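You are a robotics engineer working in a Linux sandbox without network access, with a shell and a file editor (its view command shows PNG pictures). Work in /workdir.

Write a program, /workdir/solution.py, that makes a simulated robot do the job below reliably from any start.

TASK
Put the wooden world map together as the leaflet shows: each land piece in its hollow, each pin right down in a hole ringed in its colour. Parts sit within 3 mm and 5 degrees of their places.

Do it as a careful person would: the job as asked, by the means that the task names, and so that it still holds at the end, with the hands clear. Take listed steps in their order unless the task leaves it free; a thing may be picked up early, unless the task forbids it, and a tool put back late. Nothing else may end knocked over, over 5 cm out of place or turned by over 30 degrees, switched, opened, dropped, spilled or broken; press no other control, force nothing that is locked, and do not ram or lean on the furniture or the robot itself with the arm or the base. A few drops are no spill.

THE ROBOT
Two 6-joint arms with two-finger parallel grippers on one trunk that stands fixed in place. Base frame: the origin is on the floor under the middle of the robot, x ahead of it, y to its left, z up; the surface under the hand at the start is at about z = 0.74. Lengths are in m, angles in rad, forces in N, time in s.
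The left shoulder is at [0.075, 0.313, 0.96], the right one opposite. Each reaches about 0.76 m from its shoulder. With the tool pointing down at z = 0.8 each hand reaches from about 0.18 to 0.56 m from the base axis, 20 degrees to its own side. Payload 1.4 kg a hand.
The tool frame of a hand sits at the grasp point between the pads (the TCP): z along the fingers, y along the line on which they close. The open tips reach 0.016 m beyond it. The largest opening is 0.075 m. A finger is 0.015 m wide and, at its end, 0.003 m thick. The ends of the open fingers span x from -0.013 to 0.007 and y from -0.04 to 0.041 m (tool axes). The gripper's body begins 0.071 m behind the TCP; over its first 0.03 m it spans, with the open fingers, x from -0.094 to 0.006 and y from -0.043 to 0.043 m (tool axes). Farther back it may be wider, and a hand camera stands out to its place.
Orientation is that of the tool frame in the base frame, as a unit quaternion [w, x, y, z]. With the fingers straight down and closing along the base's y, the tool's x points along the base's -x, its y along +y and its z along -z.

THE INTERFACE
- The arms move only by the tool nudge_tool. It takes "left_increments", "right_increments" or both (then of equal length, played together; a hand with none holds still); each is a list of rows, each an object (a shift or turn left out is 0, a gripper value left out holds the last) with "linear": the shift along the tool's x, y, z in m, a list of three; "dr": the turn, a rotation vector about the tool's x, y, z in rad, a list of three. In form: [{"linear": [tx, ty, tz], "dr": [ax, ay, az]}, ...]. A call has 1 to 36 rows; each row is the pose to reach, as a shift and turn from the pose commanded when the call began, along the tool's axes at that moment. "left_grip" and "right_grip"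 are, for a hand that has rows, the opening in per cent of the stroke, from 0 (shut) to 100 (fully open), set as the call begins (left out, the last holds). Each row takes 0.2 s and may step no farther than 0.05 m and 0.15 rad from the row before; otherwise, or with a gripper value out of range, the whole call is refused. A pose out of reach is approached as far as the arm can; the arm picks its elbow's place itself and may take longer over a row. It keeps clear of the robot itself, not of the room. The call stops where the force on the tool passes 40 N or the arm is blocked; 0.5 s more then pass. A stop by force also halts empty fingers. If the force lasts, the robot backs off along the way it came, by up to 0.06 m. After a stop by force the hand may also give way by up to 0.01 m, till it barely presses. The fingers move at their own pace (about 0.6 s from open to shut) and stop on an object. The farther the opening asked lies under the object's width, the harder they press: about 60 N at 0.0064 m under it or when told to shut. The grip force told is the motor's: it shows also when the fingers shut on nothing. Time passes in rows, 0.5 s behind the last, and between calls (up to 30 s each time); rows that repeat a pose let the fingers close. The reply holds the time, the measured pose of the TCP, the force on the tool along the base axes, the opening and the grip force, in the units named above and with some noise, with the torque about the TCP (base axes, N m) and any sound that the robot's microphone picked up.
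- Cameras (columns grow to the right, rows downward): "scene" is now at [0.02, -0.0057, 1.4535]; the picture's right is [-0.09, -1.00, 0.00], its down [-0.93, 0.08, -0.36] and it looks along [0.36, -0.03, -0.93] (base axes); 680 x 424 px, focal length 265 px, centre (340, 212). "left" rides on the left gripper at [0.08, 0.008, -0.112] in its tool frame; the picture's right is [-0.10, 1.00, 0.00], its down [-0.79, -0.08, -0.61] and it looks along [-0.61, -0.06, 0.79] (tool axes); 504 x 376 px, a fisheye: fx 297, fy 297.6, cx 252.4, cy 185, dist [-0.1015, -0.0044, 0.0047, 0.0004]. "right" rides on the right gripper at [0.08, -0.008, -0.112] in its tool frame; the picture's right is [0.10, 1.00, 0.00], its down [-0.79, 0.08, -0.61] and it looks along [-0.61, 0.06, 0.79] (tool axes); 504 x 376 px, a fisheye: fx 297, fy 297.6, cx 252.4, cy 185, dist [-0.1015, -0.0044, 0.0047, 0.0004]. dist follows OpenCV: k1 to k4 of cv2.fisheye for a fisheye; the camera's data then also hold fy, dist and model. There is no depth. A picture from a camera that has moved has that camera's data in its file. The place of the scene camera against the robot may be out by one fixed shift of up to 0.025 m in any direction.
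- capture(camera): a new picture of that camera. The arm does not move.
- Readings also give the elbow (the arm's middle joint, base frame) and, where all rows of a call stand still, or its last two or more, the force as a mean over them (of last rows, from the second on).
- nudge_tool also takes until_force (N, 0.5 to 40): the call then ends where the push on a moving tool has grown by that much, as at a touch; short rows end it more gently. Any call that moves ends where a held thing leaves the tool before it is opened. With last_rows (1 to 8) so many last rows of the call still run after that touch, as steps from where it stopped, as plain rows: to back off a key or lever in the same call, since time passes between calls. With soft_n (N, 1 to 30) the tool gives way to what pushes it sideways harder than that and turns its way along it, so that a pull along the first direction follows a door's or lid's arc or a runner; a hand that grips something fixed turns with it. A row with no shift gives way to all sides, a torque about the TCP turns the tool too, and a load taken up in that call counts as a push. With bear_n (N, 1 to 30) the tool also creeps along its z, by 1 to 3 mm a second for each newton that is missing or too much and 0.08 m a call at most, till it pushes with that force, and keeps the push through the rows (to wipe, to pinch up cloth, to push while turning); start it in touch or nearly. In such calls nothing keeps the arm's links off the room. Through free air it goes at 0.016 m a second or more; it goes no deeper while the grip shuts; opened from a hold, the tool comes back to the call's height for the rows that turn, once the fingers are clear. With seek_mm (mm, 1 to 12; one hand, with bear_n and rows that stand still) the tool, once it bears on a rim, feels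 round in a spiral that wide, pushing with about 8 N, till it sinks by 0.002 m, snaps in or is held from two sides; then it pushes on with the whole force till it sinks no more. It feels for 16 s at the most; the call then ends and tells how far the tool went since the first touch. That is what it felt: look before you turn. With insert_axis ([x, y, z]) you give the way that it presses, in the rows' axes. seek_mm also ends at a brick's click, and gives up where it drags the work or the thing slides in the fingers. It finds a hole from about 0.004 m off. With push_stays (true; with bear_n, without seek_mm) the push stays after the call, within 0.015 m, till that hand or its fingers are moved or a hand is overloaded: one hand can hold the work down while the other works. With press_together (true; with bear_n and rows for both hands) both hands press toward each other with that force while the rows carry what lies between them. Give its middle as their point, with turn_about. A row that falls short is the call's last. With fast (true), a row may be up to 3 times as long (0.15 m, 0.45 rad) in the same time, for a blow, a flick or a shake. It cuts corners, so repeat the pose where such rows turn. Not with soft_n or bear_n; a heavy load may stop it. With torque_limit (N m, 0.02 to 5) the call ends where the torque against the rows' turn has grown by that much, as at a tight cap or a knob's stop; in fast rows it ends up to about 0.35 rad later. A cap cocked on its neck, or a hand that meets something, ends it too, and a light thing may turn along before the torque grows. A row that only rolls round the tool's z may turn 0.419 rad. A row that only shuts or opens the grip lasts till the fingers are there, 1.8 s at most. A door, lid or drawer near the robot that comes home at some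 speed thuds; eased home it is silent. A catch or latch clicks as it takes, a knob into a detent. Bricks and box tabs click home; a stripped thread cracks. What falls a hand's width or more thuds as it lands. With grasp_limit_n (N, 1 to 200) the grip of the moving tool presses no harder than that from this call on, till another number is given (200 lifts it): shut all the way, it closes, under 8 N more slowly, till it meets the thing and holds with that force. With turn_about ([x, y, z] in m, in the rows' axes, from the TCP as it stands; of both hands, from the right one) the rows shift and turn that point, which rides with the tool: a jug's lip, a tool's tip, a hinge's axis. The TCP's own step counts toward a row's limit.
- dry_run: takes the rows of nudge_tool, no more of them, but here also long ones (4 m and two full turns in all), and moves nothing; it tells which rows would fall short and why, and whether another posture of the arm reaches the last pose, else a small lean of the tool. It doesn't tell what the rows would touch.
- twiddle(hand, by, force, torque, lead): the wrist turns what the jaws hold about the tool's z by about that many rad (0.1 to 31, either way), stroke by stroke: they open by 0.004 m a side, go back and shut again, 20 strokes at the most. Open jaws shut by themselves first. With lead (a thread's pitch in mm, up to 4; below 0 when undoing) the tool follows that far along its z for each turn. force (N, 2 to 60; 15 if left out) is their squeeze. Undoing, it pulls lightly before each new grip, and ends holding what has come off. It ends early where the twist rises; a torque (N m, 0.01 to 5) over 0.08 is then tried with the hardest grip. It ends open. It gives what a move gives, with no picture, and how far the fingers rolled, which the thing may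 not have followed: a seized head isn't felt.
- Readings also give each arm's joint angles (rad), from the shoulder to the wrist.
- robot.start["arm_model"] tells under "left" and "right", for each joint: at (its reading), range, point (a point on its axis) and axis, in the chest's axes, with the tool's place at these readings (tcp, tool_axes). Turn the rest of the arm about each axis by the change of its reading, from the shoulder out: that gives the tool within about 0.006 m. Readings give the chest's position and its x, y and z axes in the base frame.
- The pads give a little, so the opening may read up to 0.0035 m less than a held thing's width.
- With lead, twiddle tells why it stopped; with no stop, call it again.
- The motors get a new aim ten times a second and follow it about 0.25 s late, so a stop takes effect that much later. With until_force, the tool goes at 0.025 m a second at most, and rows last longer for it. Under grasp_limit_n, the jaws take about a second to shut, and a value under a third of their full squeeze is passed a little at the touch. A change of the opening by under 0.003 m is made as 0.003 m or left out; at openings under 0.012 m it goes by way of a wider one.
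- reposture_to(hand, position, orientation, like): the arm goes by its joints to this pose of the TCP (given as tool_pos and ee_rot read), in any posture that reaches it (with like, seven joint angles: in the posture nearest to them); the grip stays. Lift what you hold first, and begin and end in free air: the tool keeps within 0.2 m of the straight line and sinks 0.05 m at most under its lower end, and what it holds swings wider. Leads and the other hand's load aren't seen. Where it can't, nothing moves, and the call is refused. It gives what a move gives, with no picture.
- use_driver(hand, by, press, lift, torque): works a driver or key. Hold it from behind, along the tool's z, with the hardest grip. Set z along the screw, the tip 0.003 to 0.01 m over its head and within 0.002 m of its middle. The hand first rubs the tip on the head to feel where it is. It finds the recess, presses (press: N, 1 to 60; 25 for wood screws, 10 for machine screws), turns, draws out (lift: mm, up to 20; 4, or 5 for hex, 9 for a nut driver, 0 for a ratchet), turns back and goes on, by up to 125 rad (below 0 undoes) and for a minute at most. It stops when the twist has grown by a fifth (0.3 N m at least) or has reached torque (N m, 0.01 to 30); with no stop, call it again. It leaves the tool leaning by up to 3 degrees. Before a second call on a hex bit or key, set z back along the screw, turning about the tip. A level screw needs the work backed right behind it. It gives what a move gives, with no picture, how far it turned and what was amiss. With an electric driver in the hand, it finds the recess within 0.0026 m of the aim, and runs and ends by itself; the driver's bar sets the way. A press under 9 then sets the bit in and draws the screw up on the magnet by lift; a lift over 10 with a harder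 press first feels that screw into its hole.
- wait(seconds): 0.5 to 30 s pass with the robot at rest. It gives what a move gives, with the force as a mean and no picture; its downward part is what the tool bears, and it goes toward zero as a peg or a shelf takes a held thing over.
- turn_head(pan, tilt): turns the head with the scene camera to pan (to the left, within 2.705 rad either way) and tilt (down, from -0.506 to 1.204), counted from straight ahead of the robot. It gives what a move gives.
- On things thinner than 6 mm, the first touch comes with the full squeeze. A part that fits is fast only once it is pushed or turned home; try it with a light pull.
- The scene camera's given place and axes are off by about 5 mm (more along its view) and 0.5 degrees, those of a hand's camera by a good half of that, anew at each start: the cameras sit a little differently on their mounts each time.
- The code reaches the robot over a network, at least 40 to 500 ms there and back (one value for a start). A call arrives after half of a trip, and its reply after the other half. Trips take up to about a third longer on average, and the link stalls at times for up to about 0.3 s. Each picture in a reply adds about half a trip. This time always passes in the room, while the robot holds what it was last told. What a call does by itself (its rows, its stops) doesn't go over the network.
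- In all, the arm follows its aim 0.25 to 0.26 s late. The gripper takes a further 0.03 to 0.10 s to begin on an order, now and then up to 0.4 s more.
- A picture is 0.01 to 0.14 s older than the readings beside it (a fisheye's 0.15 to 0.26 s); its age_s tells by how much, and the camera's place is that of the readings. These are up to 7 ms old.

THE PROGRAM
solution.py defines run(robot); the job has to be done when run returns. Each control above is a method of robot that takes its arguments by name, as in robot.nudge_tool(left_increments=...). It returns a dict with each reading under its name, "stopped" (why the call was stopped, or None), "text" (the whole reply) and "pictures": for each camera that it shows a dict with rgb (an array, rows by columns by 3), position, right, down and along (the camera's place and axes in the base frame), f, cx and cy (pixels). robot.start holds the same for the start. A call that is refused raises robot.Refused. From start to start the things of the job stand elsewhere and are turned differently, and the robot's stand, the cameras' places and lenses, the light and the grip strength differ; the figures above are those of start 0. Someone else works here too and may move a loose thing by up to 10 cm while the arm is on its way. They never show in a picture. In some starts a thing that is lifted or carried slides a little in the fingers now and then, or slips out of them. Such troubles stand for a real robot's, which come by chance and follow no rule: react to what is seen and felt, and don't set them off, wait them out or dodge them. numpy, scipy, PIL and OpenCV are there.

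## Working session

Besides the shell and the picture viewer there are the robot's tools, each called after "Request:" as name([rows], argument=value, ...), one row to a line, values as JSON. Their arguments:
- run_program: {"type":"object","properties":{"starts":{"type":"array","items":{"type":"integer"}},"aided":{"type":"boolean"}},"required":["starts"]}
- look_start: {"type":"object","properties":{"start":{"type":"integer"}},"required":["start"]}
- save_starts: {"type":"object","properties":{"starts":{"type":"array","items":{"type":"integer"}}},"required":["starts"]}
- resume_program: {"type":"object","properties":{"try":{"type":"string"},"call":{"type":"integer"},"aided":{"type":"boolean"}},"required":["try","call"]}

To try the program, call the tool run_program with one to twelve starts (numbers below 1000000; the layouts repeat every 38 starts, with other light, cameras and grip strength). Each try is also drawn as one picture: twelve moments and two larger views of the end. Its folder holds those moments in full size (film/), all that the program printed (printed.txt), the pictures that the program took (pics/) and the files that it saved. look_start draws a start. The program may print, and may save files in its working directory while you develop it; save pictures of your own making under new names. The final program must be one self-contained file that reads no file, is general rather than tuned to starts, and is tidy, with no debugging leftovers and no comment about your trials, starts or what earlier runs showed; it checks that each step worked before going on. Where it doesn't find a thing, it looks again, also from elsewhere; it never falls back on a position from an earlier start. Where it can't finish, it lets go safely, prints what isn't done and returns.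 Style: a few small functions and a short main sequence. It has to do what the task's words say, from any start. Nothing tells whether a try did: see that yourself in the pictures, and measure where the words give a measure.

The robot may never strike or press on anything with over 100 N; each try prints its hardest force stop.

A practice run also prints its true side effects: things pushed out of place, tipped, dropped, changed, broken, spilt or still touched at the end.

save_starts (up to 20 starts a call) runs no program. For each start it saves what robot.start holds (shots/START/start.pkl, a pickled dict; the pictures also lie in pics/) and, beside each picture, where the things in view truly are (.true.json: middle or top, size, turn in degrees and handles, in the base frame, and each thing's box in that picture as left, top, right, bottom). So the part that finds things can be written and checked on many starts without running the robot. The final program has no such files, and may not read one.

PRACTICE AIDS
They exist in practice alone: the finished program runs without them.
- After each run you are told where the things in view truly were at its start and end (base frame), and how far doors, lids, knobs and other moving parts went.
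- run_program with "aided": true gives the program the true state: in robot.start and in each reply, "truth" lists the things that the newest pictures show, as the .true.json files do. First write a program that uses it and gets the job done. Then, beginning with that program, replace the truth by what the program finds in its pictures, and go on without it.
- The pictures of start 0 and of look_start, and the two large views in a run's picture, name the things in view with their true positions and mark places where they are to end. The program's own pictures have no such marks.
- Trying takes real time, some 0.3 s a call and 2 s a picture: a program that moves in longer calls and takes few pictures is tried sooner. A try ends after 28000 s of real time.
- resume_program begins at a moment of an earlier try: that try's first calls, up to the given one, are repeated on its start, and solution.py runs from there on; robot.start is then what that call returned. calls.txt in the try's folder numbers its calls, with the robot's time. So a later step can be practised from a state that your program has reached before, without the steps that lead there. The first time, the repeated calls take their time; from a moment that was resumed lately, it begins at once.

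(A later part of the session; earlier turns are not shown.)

View /workdir/v/m.png

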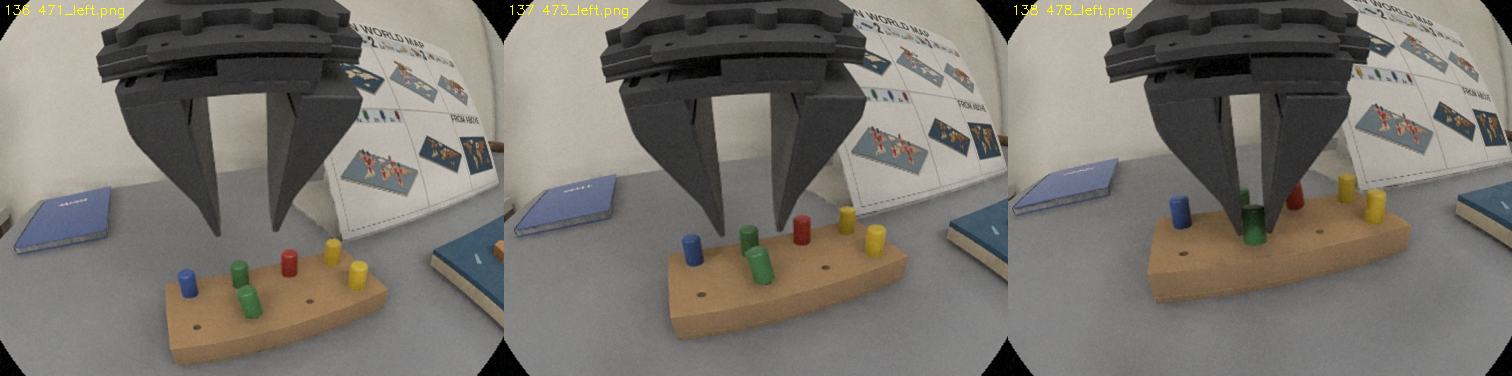

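```bash
cd /workdir && wc -l src/* && cat src/a_models.py src/b_vision.py
```

```text
  350 src/a_models.py
  167 src/b_vision.py
   87 src/c_find.py
  161 src/d_arm.py
  209 src/e_plan.py
  279 src/f_work.py
  297 src/g_job.py
 1550 total
"""Puts the wooden world map together: each land piece into its hollow, then each pin into a ring of its colour.

Poses are 4 x 4 matrices in the base frame. Lengths are in metres, except in the drawings, which are in millimetres.
"""
import contextlib
import itertools
import re

import cv2
import numpy as np
from scipy.optimize import least_squares
from scipy.spatial import KDTree
from scipy.spatial.transform import Rotation

TABLE = 0.74
BOARD_TOP, SEA_LAYER, HOLLOW_DEPTH, HOLLOW_PLAY = 0.018, 0.0045, 0.004, 0.00075
RING_RADIUS, KNOB_RADIUS, KNOB_HEIGHT = 0.0075, 0.007, 0.018
HEAD_RADIUS, HEAD_LENGTH, SHAFT_LENGTH = 0.006, 0.018, 0.012
RIGHT_DOWN, PIN_PUSH, TIME_ALLOWED = 0.0018, 30.0, 3600

# The pieces in the leaflet's order, drawn on the board (x east, y north). A tint is log(red/green), log(blue/green).
PIECES = {
    'Greenland': dict(tint=(0.06, -0.13), outline=[
        -75.4, 87.5, -70.0, 74.8, -59.5, 66.6, -53.1, 73.2, -29.9, 83.1, -31.8, 96.5, -34.0, 99.5, -75.8, 99.5,
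        -90.3, 94.6, -90.3, 92.6]),
    'South America': dict(tint=(0.14, -0.33), holes=[('green', -75.35, -37.66)], outline=[
        -99.9, -8.6, -103.1, -28.3, -91.9, -48.3, -96.3, -92.3, -86.9, -99.2, -82.7, -81.9, -73.7, -75.9, -63.0, -60.1,
        -53.5, -51.1, -47.7, -29.2, -65.6, -19.3, -77.5, -7.9, -91.7, -2.2]),
    'North America': dict(tint=(0.35, -0.48), knob=(-127.59, 61.88),
                          holes=[('red', -140.37, 36.22), ('blue', -108.47, 34.79)], outline=[
        -198.7, 67.5, -199.0, 60.1, -185.5, 64.3, -167.5, 63.9, -154.6, 50.6, -154.0, 35.7, -139.6, 15.5, -129.3, 5.5,
        -107.8, -5.4, -105.7, -2.8, -109.4, 2.1, -109.5, 10.4, -119.0, 9.9, -119.9, 18.8, -108.1, 21.8, -103.1, 20.4,
        -87.7, 43.7, -72.9, 55.0, -82.8, 67.6, -97.9, 70.1, -105.1, 58.8, -115.9, 65.3, -104.1, 78.4, -119.1, 84.9,
        -158.0, 82.1, -191.4, 83.4, -205.7, 75.7]),
    'Australia': dict(tint=(0.33, -0.41), holes=[('blue', 151.09, -54.98)], outline=[
        127.9, -71.0, 146.5, -68.9, 157.9, -77.0, 170.6, -75.8, 175.4, -57.5, 161.7, -35.2, 156.9, -36.4, 145.3, -36.1,
        125.5, -52.5]),
    'Europe': dict(tint=(0.14, -0.30), holes=[('red', 36.7, 59.53)], outline=[
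        -16.2, 38.3, -2.2, 39.5, 2.9, 41.7, 19.1, 33.1, 27.0, 38.5, 50.1, 42.8, 62.3, 54.9, 63.3, 79.4, 42.3, 78.0,
        25.9, 83.5, 9.1, 79.1, -1.6, 65.8, 2.9, 61.7, 2.7, 59.4, -11.4, 50.4, -11.7, 44.8, -18.8, 42.1]),
    'Africa': dict(tint=(0.28, -0.52), knob=(9.3, 4.19), holes=[('yellow', 23.68, -43.65)], outline=[
        -26.8, 14.9, -27.6, 0.5, -16.9, -14.9, 2.1, -16.6, 7.2, -29.2, 6.3, -47.0, 16.2, -72.0, 32.2, -60.5,
        40.9, -42.7, 40.2, -27.7, 53.7, -4.4, 43.9, -1.0, 31.4, 24.9, 15.8, 25.8, 4.7, 34.1, -14.3, 32.6]),
    'Asia': dict(tint=(0.39, -0.47), knob=(103.92, 59.52),
                 holes=[('yellow', 83.78, 20.13), ('green', 122.89, 25.86)], outline=[
        49.7, 1.5, 66.5, 13.7, 76.9, 9.2, 82.2, -5.5, 100.1, 9.5, 110.6, -12.9, 122.1, -3.4, 120.6, 6.4, 124.5, 8.9,
        137.4, 22.4, 137.9, 32.2, 144.2, 32.1, 146.1, 36.5, 158.9, 48.8, 161.0, 62.3, 173.7, 63.7, 178.6, 54.4,
        186.8, 65.7, 203.8, 70.7, 205.9, 80.9, 127.3, 86.9, 115.6, 93.6, 81.0, 86.3, 69.1, 78.9, 66.5, 51.2,
        53.2, 38.1, 32.5, 33.4]),
}
HOLDER = dict(tint=(0.26, -0.40), thick=0.018, outline=[-72, -34, 72, -34, 72, 34, -72, 34],
              holes=[(None, x, y) for x in (-54, -18, 18, 54) for y in (-18, 18)])
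BOARD_RIM = [-225, -120, 225, -120, 225, 120, -225, 120]
PIN_TINTS = {'yellow': (0.2, -1.2), 'green': (-0.45, -0.6), 'blue': (-0.33, 0.5), 'red': (1.2, -0.3)}

# The change of red, green and blue that is expected when going outward across an edge.
OFF_WOOD, ONTO_WOOD, DARKER = (-1, 0, 0.85), (1, 0, -0.75), (-0.3, -0.3, -0.3)
OFF_RING = {'red': (-0.3, 1, 0.6), 'blue': (1, 0.3, -1), 'green': (1, -0.5, 0.3), 'yellow': (-0.2, -0.8, 1)}
OFF_PIN = {'red': (-0.7, 1, 0.3), 'blue': (0.7, 0.4, -1), 'green': (0.7, -1, 0.5), 'yellow': (-0.4, -0.6, 1)}

# A finger's outline as its camera sees it, in the tool frame; y counts outward from the pad.
FINGER = np.array([[7.4, 17.4, -35.1], [7.3, 7.5, -11.0], [7.2, 2.2, 19.1], [4.9, 0.1, 16.7], [-6.6, -0.3, 13.6],
                   [-42.9, 1.8, -27.1]]) / 1000
TIP, PAD_HALF, STROKE = 0.016, 0.0065, 0.075
BASE_PLATE = np.array([[-0.1, -0.425], [0.165, -0.425], [0.165, 0.425], [-0.1, 0.425]])
ARM_FOOT = np.array([0.06, 0.3, 0.96])
FLIP = np.diag([-1.0, 1.0, -1.0, 1.0])


class Setback(Exception):
    """A step didn't work; the part has to be looked for and taken up anew."""


# ---------------------------------------------------------------- geometry

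def shift(x=0.0, y=0.0, z=0.0):
    x, y, z = np.broadcast_arrays(x, y, z)
    pose = np.tile(np.eye(4), x.shape + (1, 1))
    pose[..., :3, 3] = np.stack([x, y, z], -1)
    return pose


def turn(axis, angle):
    pose = np.tile(np.eye(4), np.shape(angle) + (1, 1))
    i, j = ('xyz'.index(axis) + 1) % 3, ('xyz'.index(axis) + 2) % 3
    pose[..., i, i] = pose[..., j, j] = np.cos(angle)
    pose[..., j, i], pose[..., i, j] = np.sin(angle), -np.sin(angle)
    return pose


def from_twist(twist):
    pose = shift(*twist[:3])
    pose[:3, :3] = Rotation.from_rotvec(twist[3:]).as_matrix()
    return pose


def to_twist(pose):
    return np.concatenate([pose[..., :3, 3], Rotation.from_matrix(pose[..., :3, :3]).as_rotvec()], -1)


def apply(pose, points):
    return points @ np.swapaxes(pose[..., :3, :3], -1, -2) + pose[..., None, :3, 3]


def heading(pose):
    return np.arctan2(pose[1, 0], pose[0, 0])


def levelled(pose, z=TABLE):
    return shift(*pose[:2, 3], z) @ turn('z', heading(pose))


def at_height(points, z):
    return np.column_stack([points, np.broadcast_to(z, len(points))])


def norm(vectors):
    return np.linalg.norm(vectors, axis=-1)


inv = np.linalg.inv


def inside(polygon, points):
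    a, b = polygon, np.roll(polygon, -1, 0)
    x, y = points[:, :1], points[:, 1:2]
    crossing = a[:, 0] + (y - a[:, 1]) * (b[:, 0] - a[:, 0]) / (b[:, 1] - a[:, 1] + 1e-12)
    return (((a[:, 1] > y) != (b[:, 1] > y)) & (crossing > x)).sum(1) % 2 == 1


def along(corners, step, margin, closed=True):
    """Points along a polygon's sides, kept off its corners, with the sides' directions."""
    points, directions = [], []
    for a, b in zip(corners, np.roll(corners, -1, 0) if closed else corners[1:]):
        length = norm(b - a)
        count = max(1, int((length - 2 * margin) / step) + 1)
        points.append((a + b) / 2 + np.outer(np.arange(count) - (count - 1) / 2, b - a) * step / length)
        directions.append(np.tile((b - a) / length, (count, 1)))
    return np.vstack(points), np.vstack(directions)


def outward(directions):
    return np.column_stack([directions[:, 1], -directions[:, 0]])


def widened(polygon, by):
    sides = np.roll(polygon, -1, 0) - polygon
    after = outward(sides / norm(sides)[:, None])
    before = np.roll(after, 1, 0)
    return polygon + by * (after + before) / np.maximum(1 + (after * before).sum(1), 0.5)[:, None]


def filled(polygon, step=0.002):
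    grid = np.mgrid[tuple(slice(a, b, step) for a, b in zip(polygon.min(0), polygon.max(0)))].reshape(2, -1).T
    return np.vstack([grid[inside(polygon, grid)], along(polygon, step, 0)[0]])


def rectangle(near, far, half_width):
    return np.array([[near, -half_width], [far, -half_width], [far, half_width], [near, half_width]])


def circle(count=32):
    """Points of the unit circle and the directions in which it runs there."""
    angles = np.arange(count) * 2 * np.pi / count
    return np.column_stack([np.cos(angles), np.sin(angles)]), np.column_stack([-np.sin(angles), np.cos(angles)])


def cylinder(radius, bottom, top):
    return np.vstack([at_height(filled(radius * circle(12)[0]), z) for z in np.linspace(bottom, top, 6)])


def edge(points, directions, change, keep=slice(None)):
    """Rows of an edge model: a point, the edge's direction (anticlockwise as seen) and the change of colour."""
    directions = directions if directions.shape[1] == 3 else at_height(directions, 0)
    return np.column_stack([points, directions, np.tile(change, (len(points), 1))])[keep]


def carried(edges, pose):
    return np.column_stack([apply(pose, edges[:, :3]), edges[:, 3:6] @ pose[:3, :3].T, edges[:, 6:]])


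def pointing_down(direction, lean):
    """The tool's attitude with its fingers down, leaning toward the given compass direction."""
    return turn('z', direction) @ turn('y', -np.asarray(lean)) @ FLIP


# ---------------------------------------------------------------- the things on the table

class Thing:
    """Something with a pose, which it keeps relative to whatever it is in: a place, a part or a hand."""

    def __init__(self, name, pose=None, within=None):
        self.name, self.offset, self.within = name, pose, within

    @property
    def pose(self):
        if self.within is None:
            return self.offset
        return None if self.within.pose is None else self.within.pose @ self.offset

    def put(self, pose, within=None):
        self.offset, self.within = pose if within is None else inv(within.pose) @ pose, within

    def is_in(self, other):
        return self is other or isinstance(self.within, Thing) and self.within.is_in(other) or self.within is other


class Place(Thing):
    """Where a part may be put: a hollow, a hole or a spot on the bare table."""

    def __init__(self, name, pose, within=None, depth=0.0, colour=None):
        super().__init__(name, pose, within)
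        self.depth, self.colour = depth, colour
        self.cloud = cylinder(RING_RADIUS + 0.001, 0, 0)


class Slab(Thing):
    """A flat wooden part: a land piece or the pin holder. Its frame is in the middle of its underside."""

    def __init__(self, name, outline, tint, holes=(), knob=None, thick=0.014, board=None):
        super().__init__(name)
        outline = np.reshape(outline, (-1, 2)) / 1000
        middle = (outline.min(0) + outline.max(0)) / 2
        self.thick, self.outline = thick, outline - middle
        self.tints = [tint] + [PIN_TINTS[colour] for colour in PIN_TINTS if any(hole[0] in (colour, None) for hole in holes)]
        self.holes = [Place('hole in ' + name, shift(*np.array([x, y]) / 1000 - middle, thick), self, SHAFT_LENGTH, colour)
                      for colour, x, y in holes]
        self.knob = None if knob is None else np.array(knob) / 1000 - middle
        self.hollow = Place('hollow', shift(*middle, BOARD_TOP - HOLLOW_DEPTH), board, HOLLOW_DEPTH)
        self.cloud = np.vstack([at_height(filled(self.outline), z) for z in (0, thick / 2, thick)])
        if knob is not None:
            self.cloud = np.vstack([self.cloud, cylinder(KNOB_RADIUS, thick, thick + KNOB_HEIGHT) + [*self.knob, 0]])
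        self.border = along(widened(self.outline, -0.00013), 0.0015, 0.001)
        self.under_top, self.marks = shift(z=-thick), at_height(self.outline, 0)

    def edges(self, eye, foot=True):
        points, directions = self.border
        out = outward(directions)
        facing = ((eye[:2] - points) * out).sum(1)
        side = facing * self.thick / norm(eye - at_height(points, 0)) ** 2 > 0.01
        beside = points + (eye[:2] - points) * (np.sign(facing) * self.thick / eye[2])[:, None]
        clear = ~inside(self.outline, beside + 0.002 * out) & ~inside(self.outline, (points + beside) / 2 + 0.001 * out)
        rows = [edge(at_height(points, self.thick), directions, OFF_WOOD, (facing < 0) & clear),
                edge(at_height(points, 0.0007), directions, OFF_WOOD, side & clear & foot),
                edge(at_height(points, self.thick), directions, DARKER, side)]
        ring, around = circle(24)
        rows += [edge(apply(hole.offset, at_height(RING_RADIUS * ring, 0)), around, OFF_RING[hole.colour])
                 for hole in self.holes if hole.colour]
        rows = np.vstack(rows)
        for z in np.linspace(0, KNOB_HEIGHT, 3) + self.thick if self.knob is not None else ():
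            sight = rows[:, :2] + (eye[:2] - rows[:, :2]) * ((z - rows[:, 2]) / (eye[2] - rows[:, 2]))[:, None]
            rows = rows[norm(sight - self.knob) > KNOB_RADIUS + 0.0025]
        return rows


class Pin(Thing):
    """A map pin. Its frame is under its head, with z toward the head's top. Its outline is that of a lying head."""

    thick, outline = HEAD_RADIUS, rectangle(-HEAD_LENGTH / 2, HEAD_LENGTH / 2, HEAD_RADIUS)
    under_top = turn('y', np.pi / 2) @ shift(z=-HEAD_LENGTH / 2)
    marks = np.array([[0, 0, -SHAFT_LENGTH]])

    def __init__(self, colour):
        super().__init__(colour + ' pin')
        self.colour, self.tints = colour, [PIN_TINTS[colour]]
        self.cloud = np.vstack([cylinder(HEAD_RADIUS, 0, HEAD_LENGTH), cylinder(0.002, -SHAFT_LENGTH, 0)])

    def edges(self, eye, foot=True):
        ring, around = circle(56)
        radius, rounding = 0.00565, 0.0005
        near = ring @ eye[:2] - radius
        rows = []
        for z, way in ((HEAD_LENGTH - rounding, 1), (rounding, -1))[:1 + foot]:
            end_seen = way * (eye[2] - z) > 0
            shown = (near if not end_seen else -near) > 0.2 * norm(eye[:2])
            rows.append(edge(at_height(radius * ring, z), around * (way if end_seen else -way), OFF_PIN[self.colour], shown))
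        across = np.array([-eye[1], eye[0]]) / norm(eye[:2])
        heights = np.linspace(0.002 if foot else 0.008, HEAD_LENGTH - 0.002, 14)
        for way in (1, -1):
            rows.append(edge(at_height(np.tile(way * radius * across, (14, 1)), heights),
                             np.tile([0, 0, way], (14, 1)), OFF_PIN[self.colour]))
        return np.vstack(rows)


class Board(Thing):
    """The board with its hollows and their pieces. Its frame is in the middle of its underside."""

    def __init__(self):
        super().__init__('board')
        self.pieces = [Slab(name, board=self, **drawing) for name, drawing in PIECES.items()]
        self.outline = np.reshape(BOARD_RIM, (-1, 2)) / 1000
        self.hollows = {piece: widened(piece.outline, HOLLOW_PLAY) + piece.hollow.offset[:2, 3] for piece in self.pieces}
        self.cloud = at_height(filled(self.outline), BOARD_TOP)

    def edges(self, eye, foot=True):
        points, directions = along(self.outline, 0.004, 0.003)
        facing = ((eye[:2] - points) * outward(directions)).sum(1)
        rows = [edge(at_height(points, BOARD_TOP - SEA_LAYER * (facing > 0)), directions, ONTO_WOOD,
                     (facing < -0.01) | (facing > 0.04))]
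        for piece, hollow in self.hollows.items():
            if piece.within is piece.hollow:
                seat = piece.hollow.offset @ piece.offset
                rows.append(carried(piece.edges(apply(inv(seat), eye[None])[0], foot=False)[::3], seat))
                continue
            points, directions = along(hollow, 0.002, 0.0012)
            out = outward(directions)
            far = ((eye[:2] - points) * out).sum(1) < 0
            beside = points + (eye[:2] - points) * (np.where(far, 1, -1) * HOLLOW_DEPTH / (eye[2] - BOARD_TOP))[:, None]
            clear = inside(hollow, beside - 0.001 * out) & inside(hollow, beside - 0.003 * out)
            rows.append(edge(at_height(points, BOARD_TOP - SEA_LAYER * far), directions, OFF_WOOD, clear))
        return np.vstack(rows)


class Leaflet(Thing):
    """The standing leaflet as an obstacle, with room to spare. Its frame is at its foot, with x toward its back."""

    def __init__(self):
        super().__init__('leaflet')
        ground = filled(rectangle(-0.008, 0.2, 0.218))
        self.cloud = at_height(ground, np.minimum(2.1 * (ground[:, 0] + 0.01), 0.28))


def misfit(part, pose):
    """How far the part's marks lie from where they would be at the given pose, along the base's axes."""
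    return apply(part.pose, part.marks) - apply(pose, part.marks)


def apparent(off, ray):
    """A misfit less most of its share along the line of sight, of which a picture tells least."""
    return off - 0.65 * ray * (off.mean(0) @ ray) / (ray @ ray)


def sits_in(part, place):
    return part.within is place and part.offset[2, 3] < RIGHT_DOWN


def settled(part):
    """The pose of a part in its place without the noise of measuring: level, and right down unless it stands proud."""
    x, y = (0, 0) if isinstance(part, Pin) else part.offset[:2, 3]
    z = 0 if sits_in(part, part.within) else part.offset[2, 3]
    return part.within.pose @ shift(x, y, z) @ turn('z', heading(part.offset))


def finger_edges(opening):
    rows = []
    for side in (1, -1):
        points, directions = along(FINGER * [1, side, 1] + [0, side * opening / 2, 0], 0.003, 0.0015, closed=False)
        rows.append(edge(points, side * directions, (0.4, 0.4, 0.4)))
    return np.vstack(rows)


# ---------------------------------------------------------------- seeing

class View:
    """A picture, the pose of its camera, and the pixels that are hidden by the hand or lie outside the lens."""

    def __init__(self, picture, pose=None):
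        self.rgb = cv2.GaussianBlur(np.asarray(picture['rgb'], np.float32), (0, 0), 0.7)
        self.focal = np.array([picture['f'], picture.get('fy', picture['f'])])
        self.centre = np.array([picture['cx'], picture['cy']])
        self.fisheye = picture.get('dist')
        if pose is None:
            pose = shift(*picture['position'])
            axes = np.transpose([picture[axis] for axis in ('right', 'down', 'along')])
            pose[:3, :3] = Rotation.from_matrix(axes).as_matrix()
        self.pose, self.grey = pose, None
        self.blind = np.pad(np.zeros(np.array(self.rgb.shape[:2]) - 8, np.uint8), 4, constant_values=1)

    def project(self, points):
        local = (points - self.pose[:3, 3]) @ self.pose[:3, :3]
        radius = norm(local[..., :2]) + 1e-9
        if self.fisheye is None:
            reach = radius / np.maximum(local[..., 2], 1e-3)
        else:
            angle = np.arctan2(radius, local[..., 2])
            reach = angle * np.polyval([*self.fisheye[::-1], 1], angle ** 2)
        return local[..., :2] * (reach / radius)[..., None] * self.focal + self.centre

    def sample(self, image, pixels):
        pixels = np.clip(pixels, -5, 2000).astype(np.float32)
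        return cv2.remap(image, pixels[..., 0], pixels[..., 1], cv2.INTER_LINEAR, borderMode=cv2.BORDER_REPLICATE)

    def cover_hand(self, tool, opening):
        rows, columns = np.indices(self.blind.shape)
        self.blind[(rows > self.centre[1] + 75) | (np.hypot(columns - self.centre[0], rows - self.centre[1]) > 262)] = 1
        outline = np.vstack([[0.0074, 0.028, -0.06], FINGER, [-0.07, 0.003, -0.055]])
        for side in (1, -1):
            points = along(outline * [1, side, 1] + [0, side * opening / 2, 0], 0.002, 0, closed=False)[0]
            corners = [np.int32(self.project(apply(tool, points)).round())]
            cv2.fillPoly(self.blind, corners, 1)
            cv2.polylines(self.blind, corners, True, 1, 7)

    def hidden_by(self, things):
        """The blind pixels together with those that the given things cover."""
        cover = np.zeros_like(self.blind)
        for thing in things:
            pixels = np.clip(self.project(apply(thing.pose, thing.cloud)), 0, np.array(cover.shape[::-1]) - 1)
            cover[tuple(np.int32(pixels.round()).T[::-1])] = 1
        size = 3 if self.fisheye is None else 9
        return self.blind | cv2.dilate(cover, cv2.getStructuringElement(cv2.MORPH_ELLIPSE, (size, size)))

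    def find_edges(self, pixels, normals, changes, span):
        """How far along each normal the expected change of colour lies, and how strong it is."""
        steps = np.arange(-span - 1, span + 1.1, 0.5)
        lines = pixels[:, None] + steps[:, None] * normals[:, None]
        profile = sum(self.sample(self.rgb, lines + k * outward(normals)[:, None]) for k in (-1, 0, 1)) / 3
        score = np.einsum('nsc,nc->ns', profile[:, 2:] - profile[:, :-2], changes) / (profile.mean((1, 2))[:, None] + 10)
        before, here, after = score[:, :-2], score[:, 1:-1], score[:, 2:]
        peaks = np.where((here >= before) & (here >= after), here, 0)
        best = np.arange(len(pixels)), np.argmax(peaks * np.exp(-0.5 * (steps[2:-2] / span) ** 2), 1)
        between = (before - after)[best] / ((before - 2 * here + after)[best] - 1e-9)
        return steps[2:-2][best[1]] + np.clip(between / 4, -0.25, 0.25), peaks[best]

    def fit(self, edges, pose, spread, spans=(6, 4, 3, 2, 2), hide=(), **options):
        """Moves a pose until a model's edges lie on the picture's; gives it and the share of the edges found.

        The spread tells how far the pose may be off, along and about its own axes. A seventh figure is the number of
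        pixels by which the whole outline may look too wide: the size of a small thing doesn't tell its distance.
        """
        blind, start, share = self.hidden_by(hide), pose, 0.0
        firmness = np.diag((2.0 / np.asarray(spread)) ** 2)
        for span in spans:
            rows = edges(apply(inv(pose), self.pose[None, :3, 3])[0], **options)
            rows = rows[self.sample(blind, self.project(apply(pose, rows[:, :3]))[None])[0] == 0] if len(rows) else rows
            if len(rows) < 10:
                return start, 0.0
            points = rows[:, :3]
            pixels = self.project(apply(pose, points))
            slopes = np.stack([self.project(apply(pose, points + 1e-5 * axis)) - pixels for axis in np.eye(3)], -1) / 1e-5
            normals = -outward(np.einsum('nij,nj->ni', slopes, rows[:, 3:6]))
            normals /= norm(normals)[:, None] + 1e-9
            pull = np.einsum('ni,nij->nj', normals, slopes)
            pull = np.column_stack([pull, np.cross(points, pull), np.ones(len(pull))])[:, :len(spread)]
            offsets, strength = self.find_edges(pixels, normals, rows[:, 6:], span)
            miss, moved = offsets / 2, np.append(to_twist(inv(start) @ pose), 0)[:len(spread)]
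            for _ in range(5):
                weights = np.clip(strength / 0.03 - 0.7, 0, 1) / (1 + (miss / (span / 6 + 0.2)) ** 2) * 16
                step = np.linalg.solve(pull.T @ (pull * weights[:, None]) + firmness,
                                       pull.T @ (weights * offsets) - firmness @ moved)
                miss = offsets - pull @ step
            pose = pose @ from_twist(step[:6])
            share = np.mean((strength > 0.025) & (abs(miss) < 1))
        return pose, share

    def flatten(self, middle, reach, z, cell, hide=()):
        """The picture redrawn on the level plane at height z: the cells' places, colours and whether they are seen."""
        xs, ys = (np.arange(c - r, c + r, cell) for c, r in zip(middle, np.broadcast_to(reach, 2)))
        places = np.stack([*np.meshgrid(xs, ys), np.full((len(ys), len(xs)), z)], -1)
        pixels = self.project(places)
        return places, self.sample(self.rgb, pixels), self.sample(self.hidden_by(hide), pixels) == 0

    def table_grey(self, hide=()):
        _, colours, seen = self.flatten((0.45, 0), (0.2, 0.6), TABLE, 0.01, hide)
        return np.median(colours[seen & (np.ptp(colours, axis=-1) < 0.3 * colours.mean(-1))], 0)

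    def tints(self, colours):
        logs = np.log(colours / self.grey + 0.02)
        return np.clip(logs[..., ::2] - logs[..., 1:2], -1.45, 1.45)

    def likeness(self, colours, tints):
        """From 1 for colours that have one of the tints to -1 for those far from all of them."""
        misses = norm(self.tints(colours)[..., None, :] - tints) / norm(np.array(tints))
        return np.clip((0.47 - misses.min(-1)) / 0.2, -1, 1)

    def matches(self, part, middle, reach, level, count, hide=()):
        """The poses at which a part, lying at the given level, best matches the picture; each with its score."""
        size = norm(part.outline).max()
        cell = np.sqrt(size) * (0.012 if self.fisheye is None else 0.008)
        places, colours, seen = self.flatten(middle, np.add(reach, size), level + part.thick, cell, hide)
        likeness, found = seen * self.likeness(colours, part.tints), []
        layers = [(widened(part.outline, 0.008), -1), (part.outline, 1)]
        for score, pose in best_matches(places, likeness, layers, np.radians(np.arange(0, 360, 8)), count):
            near = (likeness > 0) & (norm(places - pose[:3, 3]) < size)
            tint = self.tints(colours[near][inside(part.outline, apply(inv(pose), places[near])[:, :2])])
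            if len(tint):
                miss = norm(np.median(tint, 0) - part.tints[0]) / max(norm(np.array(part.tints[0])), 0.5)
                found.append((score - 0.8 * miss, pose @ part.under_top))
        return sorted(found, key=lambda match: -match[0])

    def shows_colour(self, pin, pose):
        """Whether the pin's colour shows where its head would be at this pose."""
        pixels = self.project(apply(pose, cylinder(0.004, 0.003, HEAD_LENGTH - 0.002)))[None]
        seen = self.sample(self.blind, pixels) == 0
        return seen.any() and np.mean(self.likeness(self.sample(self.rgb, pixels)[seen], pin.tints) > 0) > 0.75

    def streak(self, pin_pose):
        """How plainly a thin streak shows where a pin with this pose would have its shaft."""
        across = np.cross(pin_pose[:3, 2], self.pose[:3, 3] - pin_pose[:3, 3])
        shaft = apply(pin_pose, np.outer(np.linspace(-0.004, -0.01, 7), [0, 0, 1]))
        pixels = self.project(shaft[:, None] + np.outer([-0.0037, -0.001, 0, 0.001, 0.0037], across / norm(across)))
        colours = np.log(self.sample(self.rgb, pixels) + 5)
        middle, flanks = colours[:, 1:4], colours[:, ::4]
        beyond = np.maximum(middle - flanks.max(1, keepdims=True), flanks.min(1, keepdims=True) - middle)
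        return np.maximum(beyond, 0).max(1).mean() if not self.sample(self.blind, pixels).any() else np.nan


def best_matches(places, likeness, layers, directions, count):
    """The level poses at which a drawing, given as polygons with their values, best matches a map of likeness."""
    cell = places[0, 1, 0] - places[0, 0, 0]
    half = int(norm(layers[0][0]).max() / cell) + 2
    padded = np.pad(np.float32(likeness), half)
    scores = []
    for direction in directions:
        drawing = np.zeros((2 * half + 1,) * 2, np.float32)
        for polygon, value in layers:
            corners = polygon @ turn('z', direction)[:2, :2].T / cell + half
            cv2.fillPoly(drawing, [np.int32(corners * 16)], value, shift=4)
        drawing /= 2 * np.where(drawing > 0, (drawing > 0).sum(), (drawing < 0).sum())
        scores.append(cv2.matchTemplate(padded, drawing, cv2.TM_CCORR))
    scores, found = np.array(scores), []
    for _ in range(count):
        k, i, j = np.unravel_index(scores.argmax(), scores.shape)
        found.append((scores[k, i, j], shift(*places[i, j]) @ turn('z', directions[k])))
        alike = np.cos(np.asarray(directions) - directions[k]) > 0.8
        scores[np.ix_(alike, *(abs(np.arange(n) - c) < 0.7 * half for n, c in zip(scores.shape[1:], (i, j))))] = -1
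    return found
```

```bash
cd /workdir && cat src/c_find.py src/d_arm.py
```

```text
def in_reach(pose):
    return norm(abs(pose[:2, 3]) - ARM_FOOT[:2]) < 0.78


def find_board(view, board, middle, reach, directions, tilt):
    places, colours, seen = view.flatten(middle, reach + np.array([0.16, 0.26]), TABLE + BOARD_TOP, 0.003)
    warmth = (colours[..., 0] - colours[..., 2]) / (colours.sum(-1) + 20)
    layers = [(widened(board.outline, 0.02), -1), (board.outline, 1), *((hollow, -1) for hollow in board.hollows.values())]
    spans = (5, 4, 3, 2, 2) if view.fisheye is None else (16, 12, 8, 6, 4, 3, 2, 2)
    best = 0.6, None
    for _, pose in best_matches(places, seen * np.clip((-0.07 - warmth) / 0.05, -1, 1), layers, directions, 3):
        pose, share = view.fit(board.edges, pose @ shift(z=-BOARD_TOP), [0.03] * 3 + [tilt, tilt, 0.1], spans)
        best = max(best, (share, pose), key=lambda entry: entry[0])
    if best[0] < 0.85: note('board share %.2f' % best[0])
    return best[1]


def find_leaflet(view, board):
    """The leaflet's pose, from the white strip along its foot."""
    places, colours, seen = view.flatten((0.62, 0), (0.3, 0.58), TABLE, 0.003, [board])
    white = np.where(seen, np.clip(((colours / view.grey).min(-1) - 1.3) / 0.15, -1, 1), -1)
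    layers = [(rectangle(-0.02, 0.04, 0.24), -1), (rectangle(0, 0.04, 0.213), 1)]
    score, pose = best_matches(places, white, layers, np.radians(np.arange(-45, 46, 1.5)), 1)[0]
    if score < 0.5:
        raise Setback('the leaflet is not to be seen')
    return pose


def share_out(view, slabs, hide):
    """Gives each slab its best match in a picture of the whole table, the surest first and no two on one spot."""
    matches = [(score, pose, slab) for slab in slabs for score, pose in view.matches(slab, (0.45, 0), (0.33, 0.75), TABLE, 40, hide)
               if score > 0.3 and in_reach(pose)]
    found = {}
    for _, pose, slab in sorted(matches, key=lambda match: -match[0]):
        overlaps = [inside(widened(other.outline, 0.003), apply(inv(found[other]) @ pose, slab.cloud[::5])).mean() for other in found]
        if slab not in found and max(overlaps, default=0) < 0.15:
            found[slab] = pose
    return found


def expectation(thing):
    """Where a thing is expected, how far it may be from there along and about its axes, and the search's spans."""
    far, near = (10, 8, 6, 4, 3, 2, 2), (4, 3, 2, 2)
    if isinstance(thing, Board):
        return levelled(thing.pose), [0.004] * 3 + [0.01] * 3, far
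    if isinstance(thing, Pin):
        if isinstance(thing.within, Place):
            return settled(thing), [0.0005] * 3 + [0.005] * 3 + [3], near
        if thing.within is not None:
            return thing.pose, [0.0007, 0.0007, 0.0012] + [0.005] * 3 + [3], (6,) + near
        return thing.pose, [0.0001, 0.01, 0.01, 0.15, 0.002, 0.002, 3], far
    if isinstance(thing.within, Place):
        return settled(thing), [0.0006, 0.0006, 0.0003, 0.003, 0.003, 0.01], near
    if thing.within is not None:
        return thing.pose, [0.002] * 3 + [0.02] * 3, (6,) + near
    return thing.pose, [0.005] * 3 + [0.012, 0.012, 0.05], far


def find_loose(view, part, point, heights, hide):
    """The pose of a part that lies near a point, on the table or on other things; None if it isn't to be seen."""
    is_pin, best = isinstance(part, Pin), (0.65, None)
    around = heights[map_cells(point + at_height(filled(rectangle(-0.11, 0.11, 0.11), 0.01), 0))]
    for level in [TABLE] + [TABLE + BOARD_TOP + 0.003] * bool((around > TABLE + 0.015).any()):
        slant, loose = (0.008, 0.003) if level == TABLE else (0.15, 0.008)
        spread = [loose, 0.005, 0.005, 0.2, 0.005, 0.005, 0.3] if is_pin else [0.006, 0.006, loose, slant, slant, 0.1]
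        for score, pose in view.matches(part, point[:2], 0.11, level, 6, hide):
            if score < 0.3:
                break
            pose, share = view.fit(part.edges, pose, spread, (8, 6, 4, 3, 2, 2))
            cloud = apply(pose, part.cloud)
            ground = heights[map_cells(cloud)]
            gap = cloud[:, 2].min() - np.median(ground) if is_pin else np.percentile(cloud[:, 2] - ground, 6)
            if share > 0.5: note('  candidate %s level %.3f score %.2f share %.2f gap %.1f' % (part.name, level, score, share, gap * 1000), pose[:3, 3] * 1000)
            if share > best[0] + 0.1 * (level > TABLE and best[1] is not None) and abs(gap) < 0.011:
                best = share, shift(z=-gap) @ pose
    return right_way_round(view, best[1]) if is_pin and best[1] is not None else best[1]


def right_way_round(view, pose):
    """The pose of a lying pin with its shaft at the end where it shows; None if the picture doesn't tell."""
    ends = [pose, pose @ shift(z=HEAD_LENGTH) @ turn('x', np.pi)]
    streaks = [view.streak(end) for end in ends]
    note('  streaks', np.array(streaks) * 100)
    return ends[np.argmax(streaks)] if np.max(streaks) > 2 * np.min(streaks) + 0.015 else None


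# ---------------------------------------------------------------- the arms

JOINT_LOW = np.array([-2.4, -1.2, 0.36, -1.5, -1.5, -2.03])
JOINT_HIGH = np.array([2.4, 2.0, 3.0, 1.51, 1.5, 2.03])
STIFFNESS, LONGEST_LEAD = np.array([80, 80, 80, 10, 10, 10]), 0.21
UPPER_ARM, FOREARM, ELBOW_SET = 0.264, np.hypot(0.245, 0.06), np.arctan2(0.06, 0.245)
HAND = FLIP @ shift(0.044, 0, 0.1663)


def forward(base, joints):
    """The tool's pose for the joints: waist, shoulder, elbow, wrist pitch, wrist side and roll."""
    waist, shoulder, elbow, pitch, side, roll = np.moveaxis(joints, -1, 0)
    return (base @ turn('z', waist) @ shift(0.02) @ turn('y', shoulder) @ shift(z=UPPER_ARM)
            @ turn('y', elbow - np.pi / 2) @ shift(0.245, 0, 0.06) @ turn('y', pitch - np.pi / 2) @ shift(z=-0.074)
            @ turn('x', side) @ turn('z', roll) @ HAND)


def backward(base, tool):
    """The joints for a pose of the tool; beyond its reach the arm is given as stretched."""
    wrist = inv(base) @ tool @ inv(HAND)
    waist = np.arctan2(wrist[..., 1, 3], wrist[..., 0, 3])
    wrist = turn('z', -waist) @ wrist
    tilt = np.arctan2(wrist[..., 0, 2], wrist[..., 2, 2])
    out, up = wrist[..., 0, 3] - 0.02 + 0.074 * np.sin(tilt), wrist[..., 2, 3] + 0.074 * np.cos(tilt)
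    bend = np.arccos(np.clip((out ** 2 + up ** 2 - UPPER_ARM ** 2 - FOREARM ** 2) / (2 * UPPER_ARM * FOREARM), -1, 1))
    shoulder = np.arctan2(out, up) - np.arctan2(FOREARM * np.sin(bend), UPPER_ARM + FOREARM * np.cos(bend))
    return np.stack([waist, shoulder, bend + ELBOW_SET, tilt + np.pi - shoulder - bend - ELBOW_SET,
                     -np.arcsin(np.clip(wrist[..., 1, 2], -1, 1)), np.arctan2(wrist[..., 1, 0], wrist[..., 1, 1])], -1)


def joint_error(joints, slack):
    """How far the true joints lie from their readings: six offsets, and four that grow with the arm's weight."""
    _, shoulder, elbow, pitch, side, _ = np.moveaxis(joints, -1, 0)
    hand = np.sin(shoulder + elbow + pitch)
    forearm = np.sin(shoulder + elbow - ELBOW_SET) + 0.4 * hand
    weight = [0 * hand, 0.8 * np.sin(shoulder) + 0.5 * forearm, forearm, hand * np.cos(side), -np.sin(side), 0 * hand]
    return slack[:6] + np.stack(weight, -1) * [0, *slack[6:10], 0]


class Arm:
    """One arm with its gripper and camera. Joints are as the motors read them; tool poses are the true ones."""

    def __init__(self, robot, name, side):
        self.robot, self.name, self.side, self.base = robot, name, side, shift(*ARM_FOOT * [1, side, 1])
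        self.slack = np.zeros(10)
        self.take(robot.start)
        self.aim = self.joints
        self.mount = inv(forward(self.base, self.joints)) @ View(robot.start['pictures'][name]).pose
        self.grey = None

    def take(self, reply):
        pose = shift(*reply[self.name + '_tool_pos'])
        pose[:3, :3] = Rotation.from_quat(np.roll(reply[self.name + '_ee_rot'], -1)).as_matrix()
        self.joints, self.opening, self.time = backward(self.base, pose), reply[self.name + '_width'], reply['time_s']

    def tool_at(self, joints):
        return forward(self.base, joints + joint_error(joints, self.slack))

    def joints_for(self, tool):
        true = backward(self.base, tool)
        return true - joint_error(true - joint_error(true, self.slack), self.slack)

    @property
    def tool(self):
        return self.tool_at(self.joints)

    pose = tool

    def play(self, path, opening=None):
        """Runs through a list of joint aims, one to a row, as far as they are in reach."""
        options = {} if opening is None else {self.name + '_grip': float(np.clip(100 * opening / STROKE, 0, 100))}
        path = np.clip(np.reshape(path, (-1, 6)), JOINT_LOW - 0.02, JOINT_HIGH + 0.02)
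        while len(path):
            rows = to_twist(inv(forward(self.base, self.aim)) @ forward(self.base, path[:36]))
            count = np.argmax(np.append(norm(rows[:, 3:]) > 2.5, True))
            options[self.name + '_increments'] = [dict(linear=row[:3].tolist(), dr=row[3:].tolist()) for row in rows[:count]]
            try:
                reply = self.robot.nudge_tool(**options)
            except self.robot.Refused as refusal:
                raise Setback('a move of the %s arm was refused: %s' % (self.name, refusal))
            self.take(reply)
            short = re.search(r'out of reach.*?row (\d+)', reply['text'])
            self.aim, path = (path[int(short[1]) - 1], []) if short else (path[count - 1], path[count:])
            if short: note('SHORT', short[0])
            if reply['stopped']:
                self.aim = self.joints
                raise Setback('the %s arm stopped: %s' % (self.name, reply['stopped']))

    def between(self, start, goal, step):
        """Joint aims from start to goal that move the tool by no more than a step each."""
        poses = forward(self.base, np.linspace(start, goal, 21))
        twists = to_twist(inv(poses[:-1]) @ poses[1:])
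        count = int(20 * max(norm(twists[:, :3]).max() / step, norm(twists[:, 3:]).max() / 0.13)) + 1
        return np.linspace(start, goal, count + 1)[1:]

    def go(self, goals, step, opening=None):
        path = [self.aim]
        for goal in goals:
            path += [*self.between(path[-1], goal, step), goal]
        self.play(path[1:], opening)

    def follow(self, corners, step, opening=None):
        """Goes through free air, where the arm must end near its aim; if not, the robot's command differs from it."""
        for way in (corners, corners[-1:]):
            self.go(way, step, opening)
            if norm(to_twist(inv(self.tool) @ self.tool_at(corners[-1])) * [1, 1, 1, 0.35, 0.35, 0.35]) < 0.011:
                return
            note('RESYNC', to_twist(inv(self.tool) @ self.tool_at(corners[-1])) * 1000)
            self.aim = self.joints

    def reach(self, tool, within):
        """Moves straight to a pose and corrects for the soft joints until the readings are near enough."""
        goal = self.joints_for(tool)
        self.go([goal], 0.012)
        for _ in range(3):
            if norm((self.tool[:3, 3] - tool[:3, 3]) * [1, 1, 0.7]) > within:
                self.play([goal + np.clip(self.aim - goal + 0.7 * (goal - self.joints), -0.025, 0.025)] * 2)

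    def rise(self, height):
        self.follow(self.joints_for(shift(z=height * np.array([0.2, 0.45, 1])) @ self.tool), 0.01)

    def touch_down(self, tool):
        """Goes down past a pose, step by step, until the hand or its load stands on something; then eases off."""
        for depth in (0.005, 0.01, 0.015):
            self.go([self.joints_for(shift(z=-depth) @ tool)], 0.007)
            if (self.tool - tool)[2, 3] + depth > 0.005:
                break
        self.play([self.joints] * 2)

    def push(self, point, way, forces):
        """Moves down a short way and exerts the forces in turn, aiming each soft joint as far beyond as they need."""
        levers = (apply(self.tool_at(self.joints + 1e-4 * np.eye(6)) @ inv(self.tool), point[None])[:, 0] - point) / 1e-4
        down, beyond = self.joints_for(shift(z=-way) @ self.tool), forces @ levers.T / STIFFNESS
        aims = down + beyond * min(1, LONGEST_LEAD / norm(beyond @ levers).max())
        with contextlib.suppress(Setback):
            self.go([down, aims[0]], 0.008)
            self.go(aims[1:], 0.025)
        note('PUSHED', (self.aim - self.joints) * 1000, REC.last[self.name + '_ft_force'])
        with contextlib.suppress(Setback):
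            self.go([self.joints], 0.02)

    def grip(self, opening):
        self.play([self.aim] * 4, opening)

    def look(self):
        view = View(self.robot.capture(camera=self.name)['pictures'][self.name], self.tool @ self.mount)
        view.cover_hand(self.tool, self.opening)
        view.grey = self.grey
        return view

    def find_mount(self, rgb):
        """Learns from the fingers' outlines in a picture where the camera truly sits on the hand."""
        view = View(dict(self.robot.start['pictures'][self.name], rgb=rgb), self.mount)
        fits = [view.fit(lambda eye: finger_edges(self.opening), shift(x, y, -0.7 * x), [0.01] * 3 + [0.004] * 3, (8, 6, 4, 3, 2))
                for x, y in itertools.product((0, -0.005, 0.005), repeat=2)]
        tool, share = max(fits, key=lambda fit: fit[1])
        note('mount', self.name, share, to_twist(tool) * 1000)
        if share > 0.7:
            self.mount = inv(tool) @ self.mount
```

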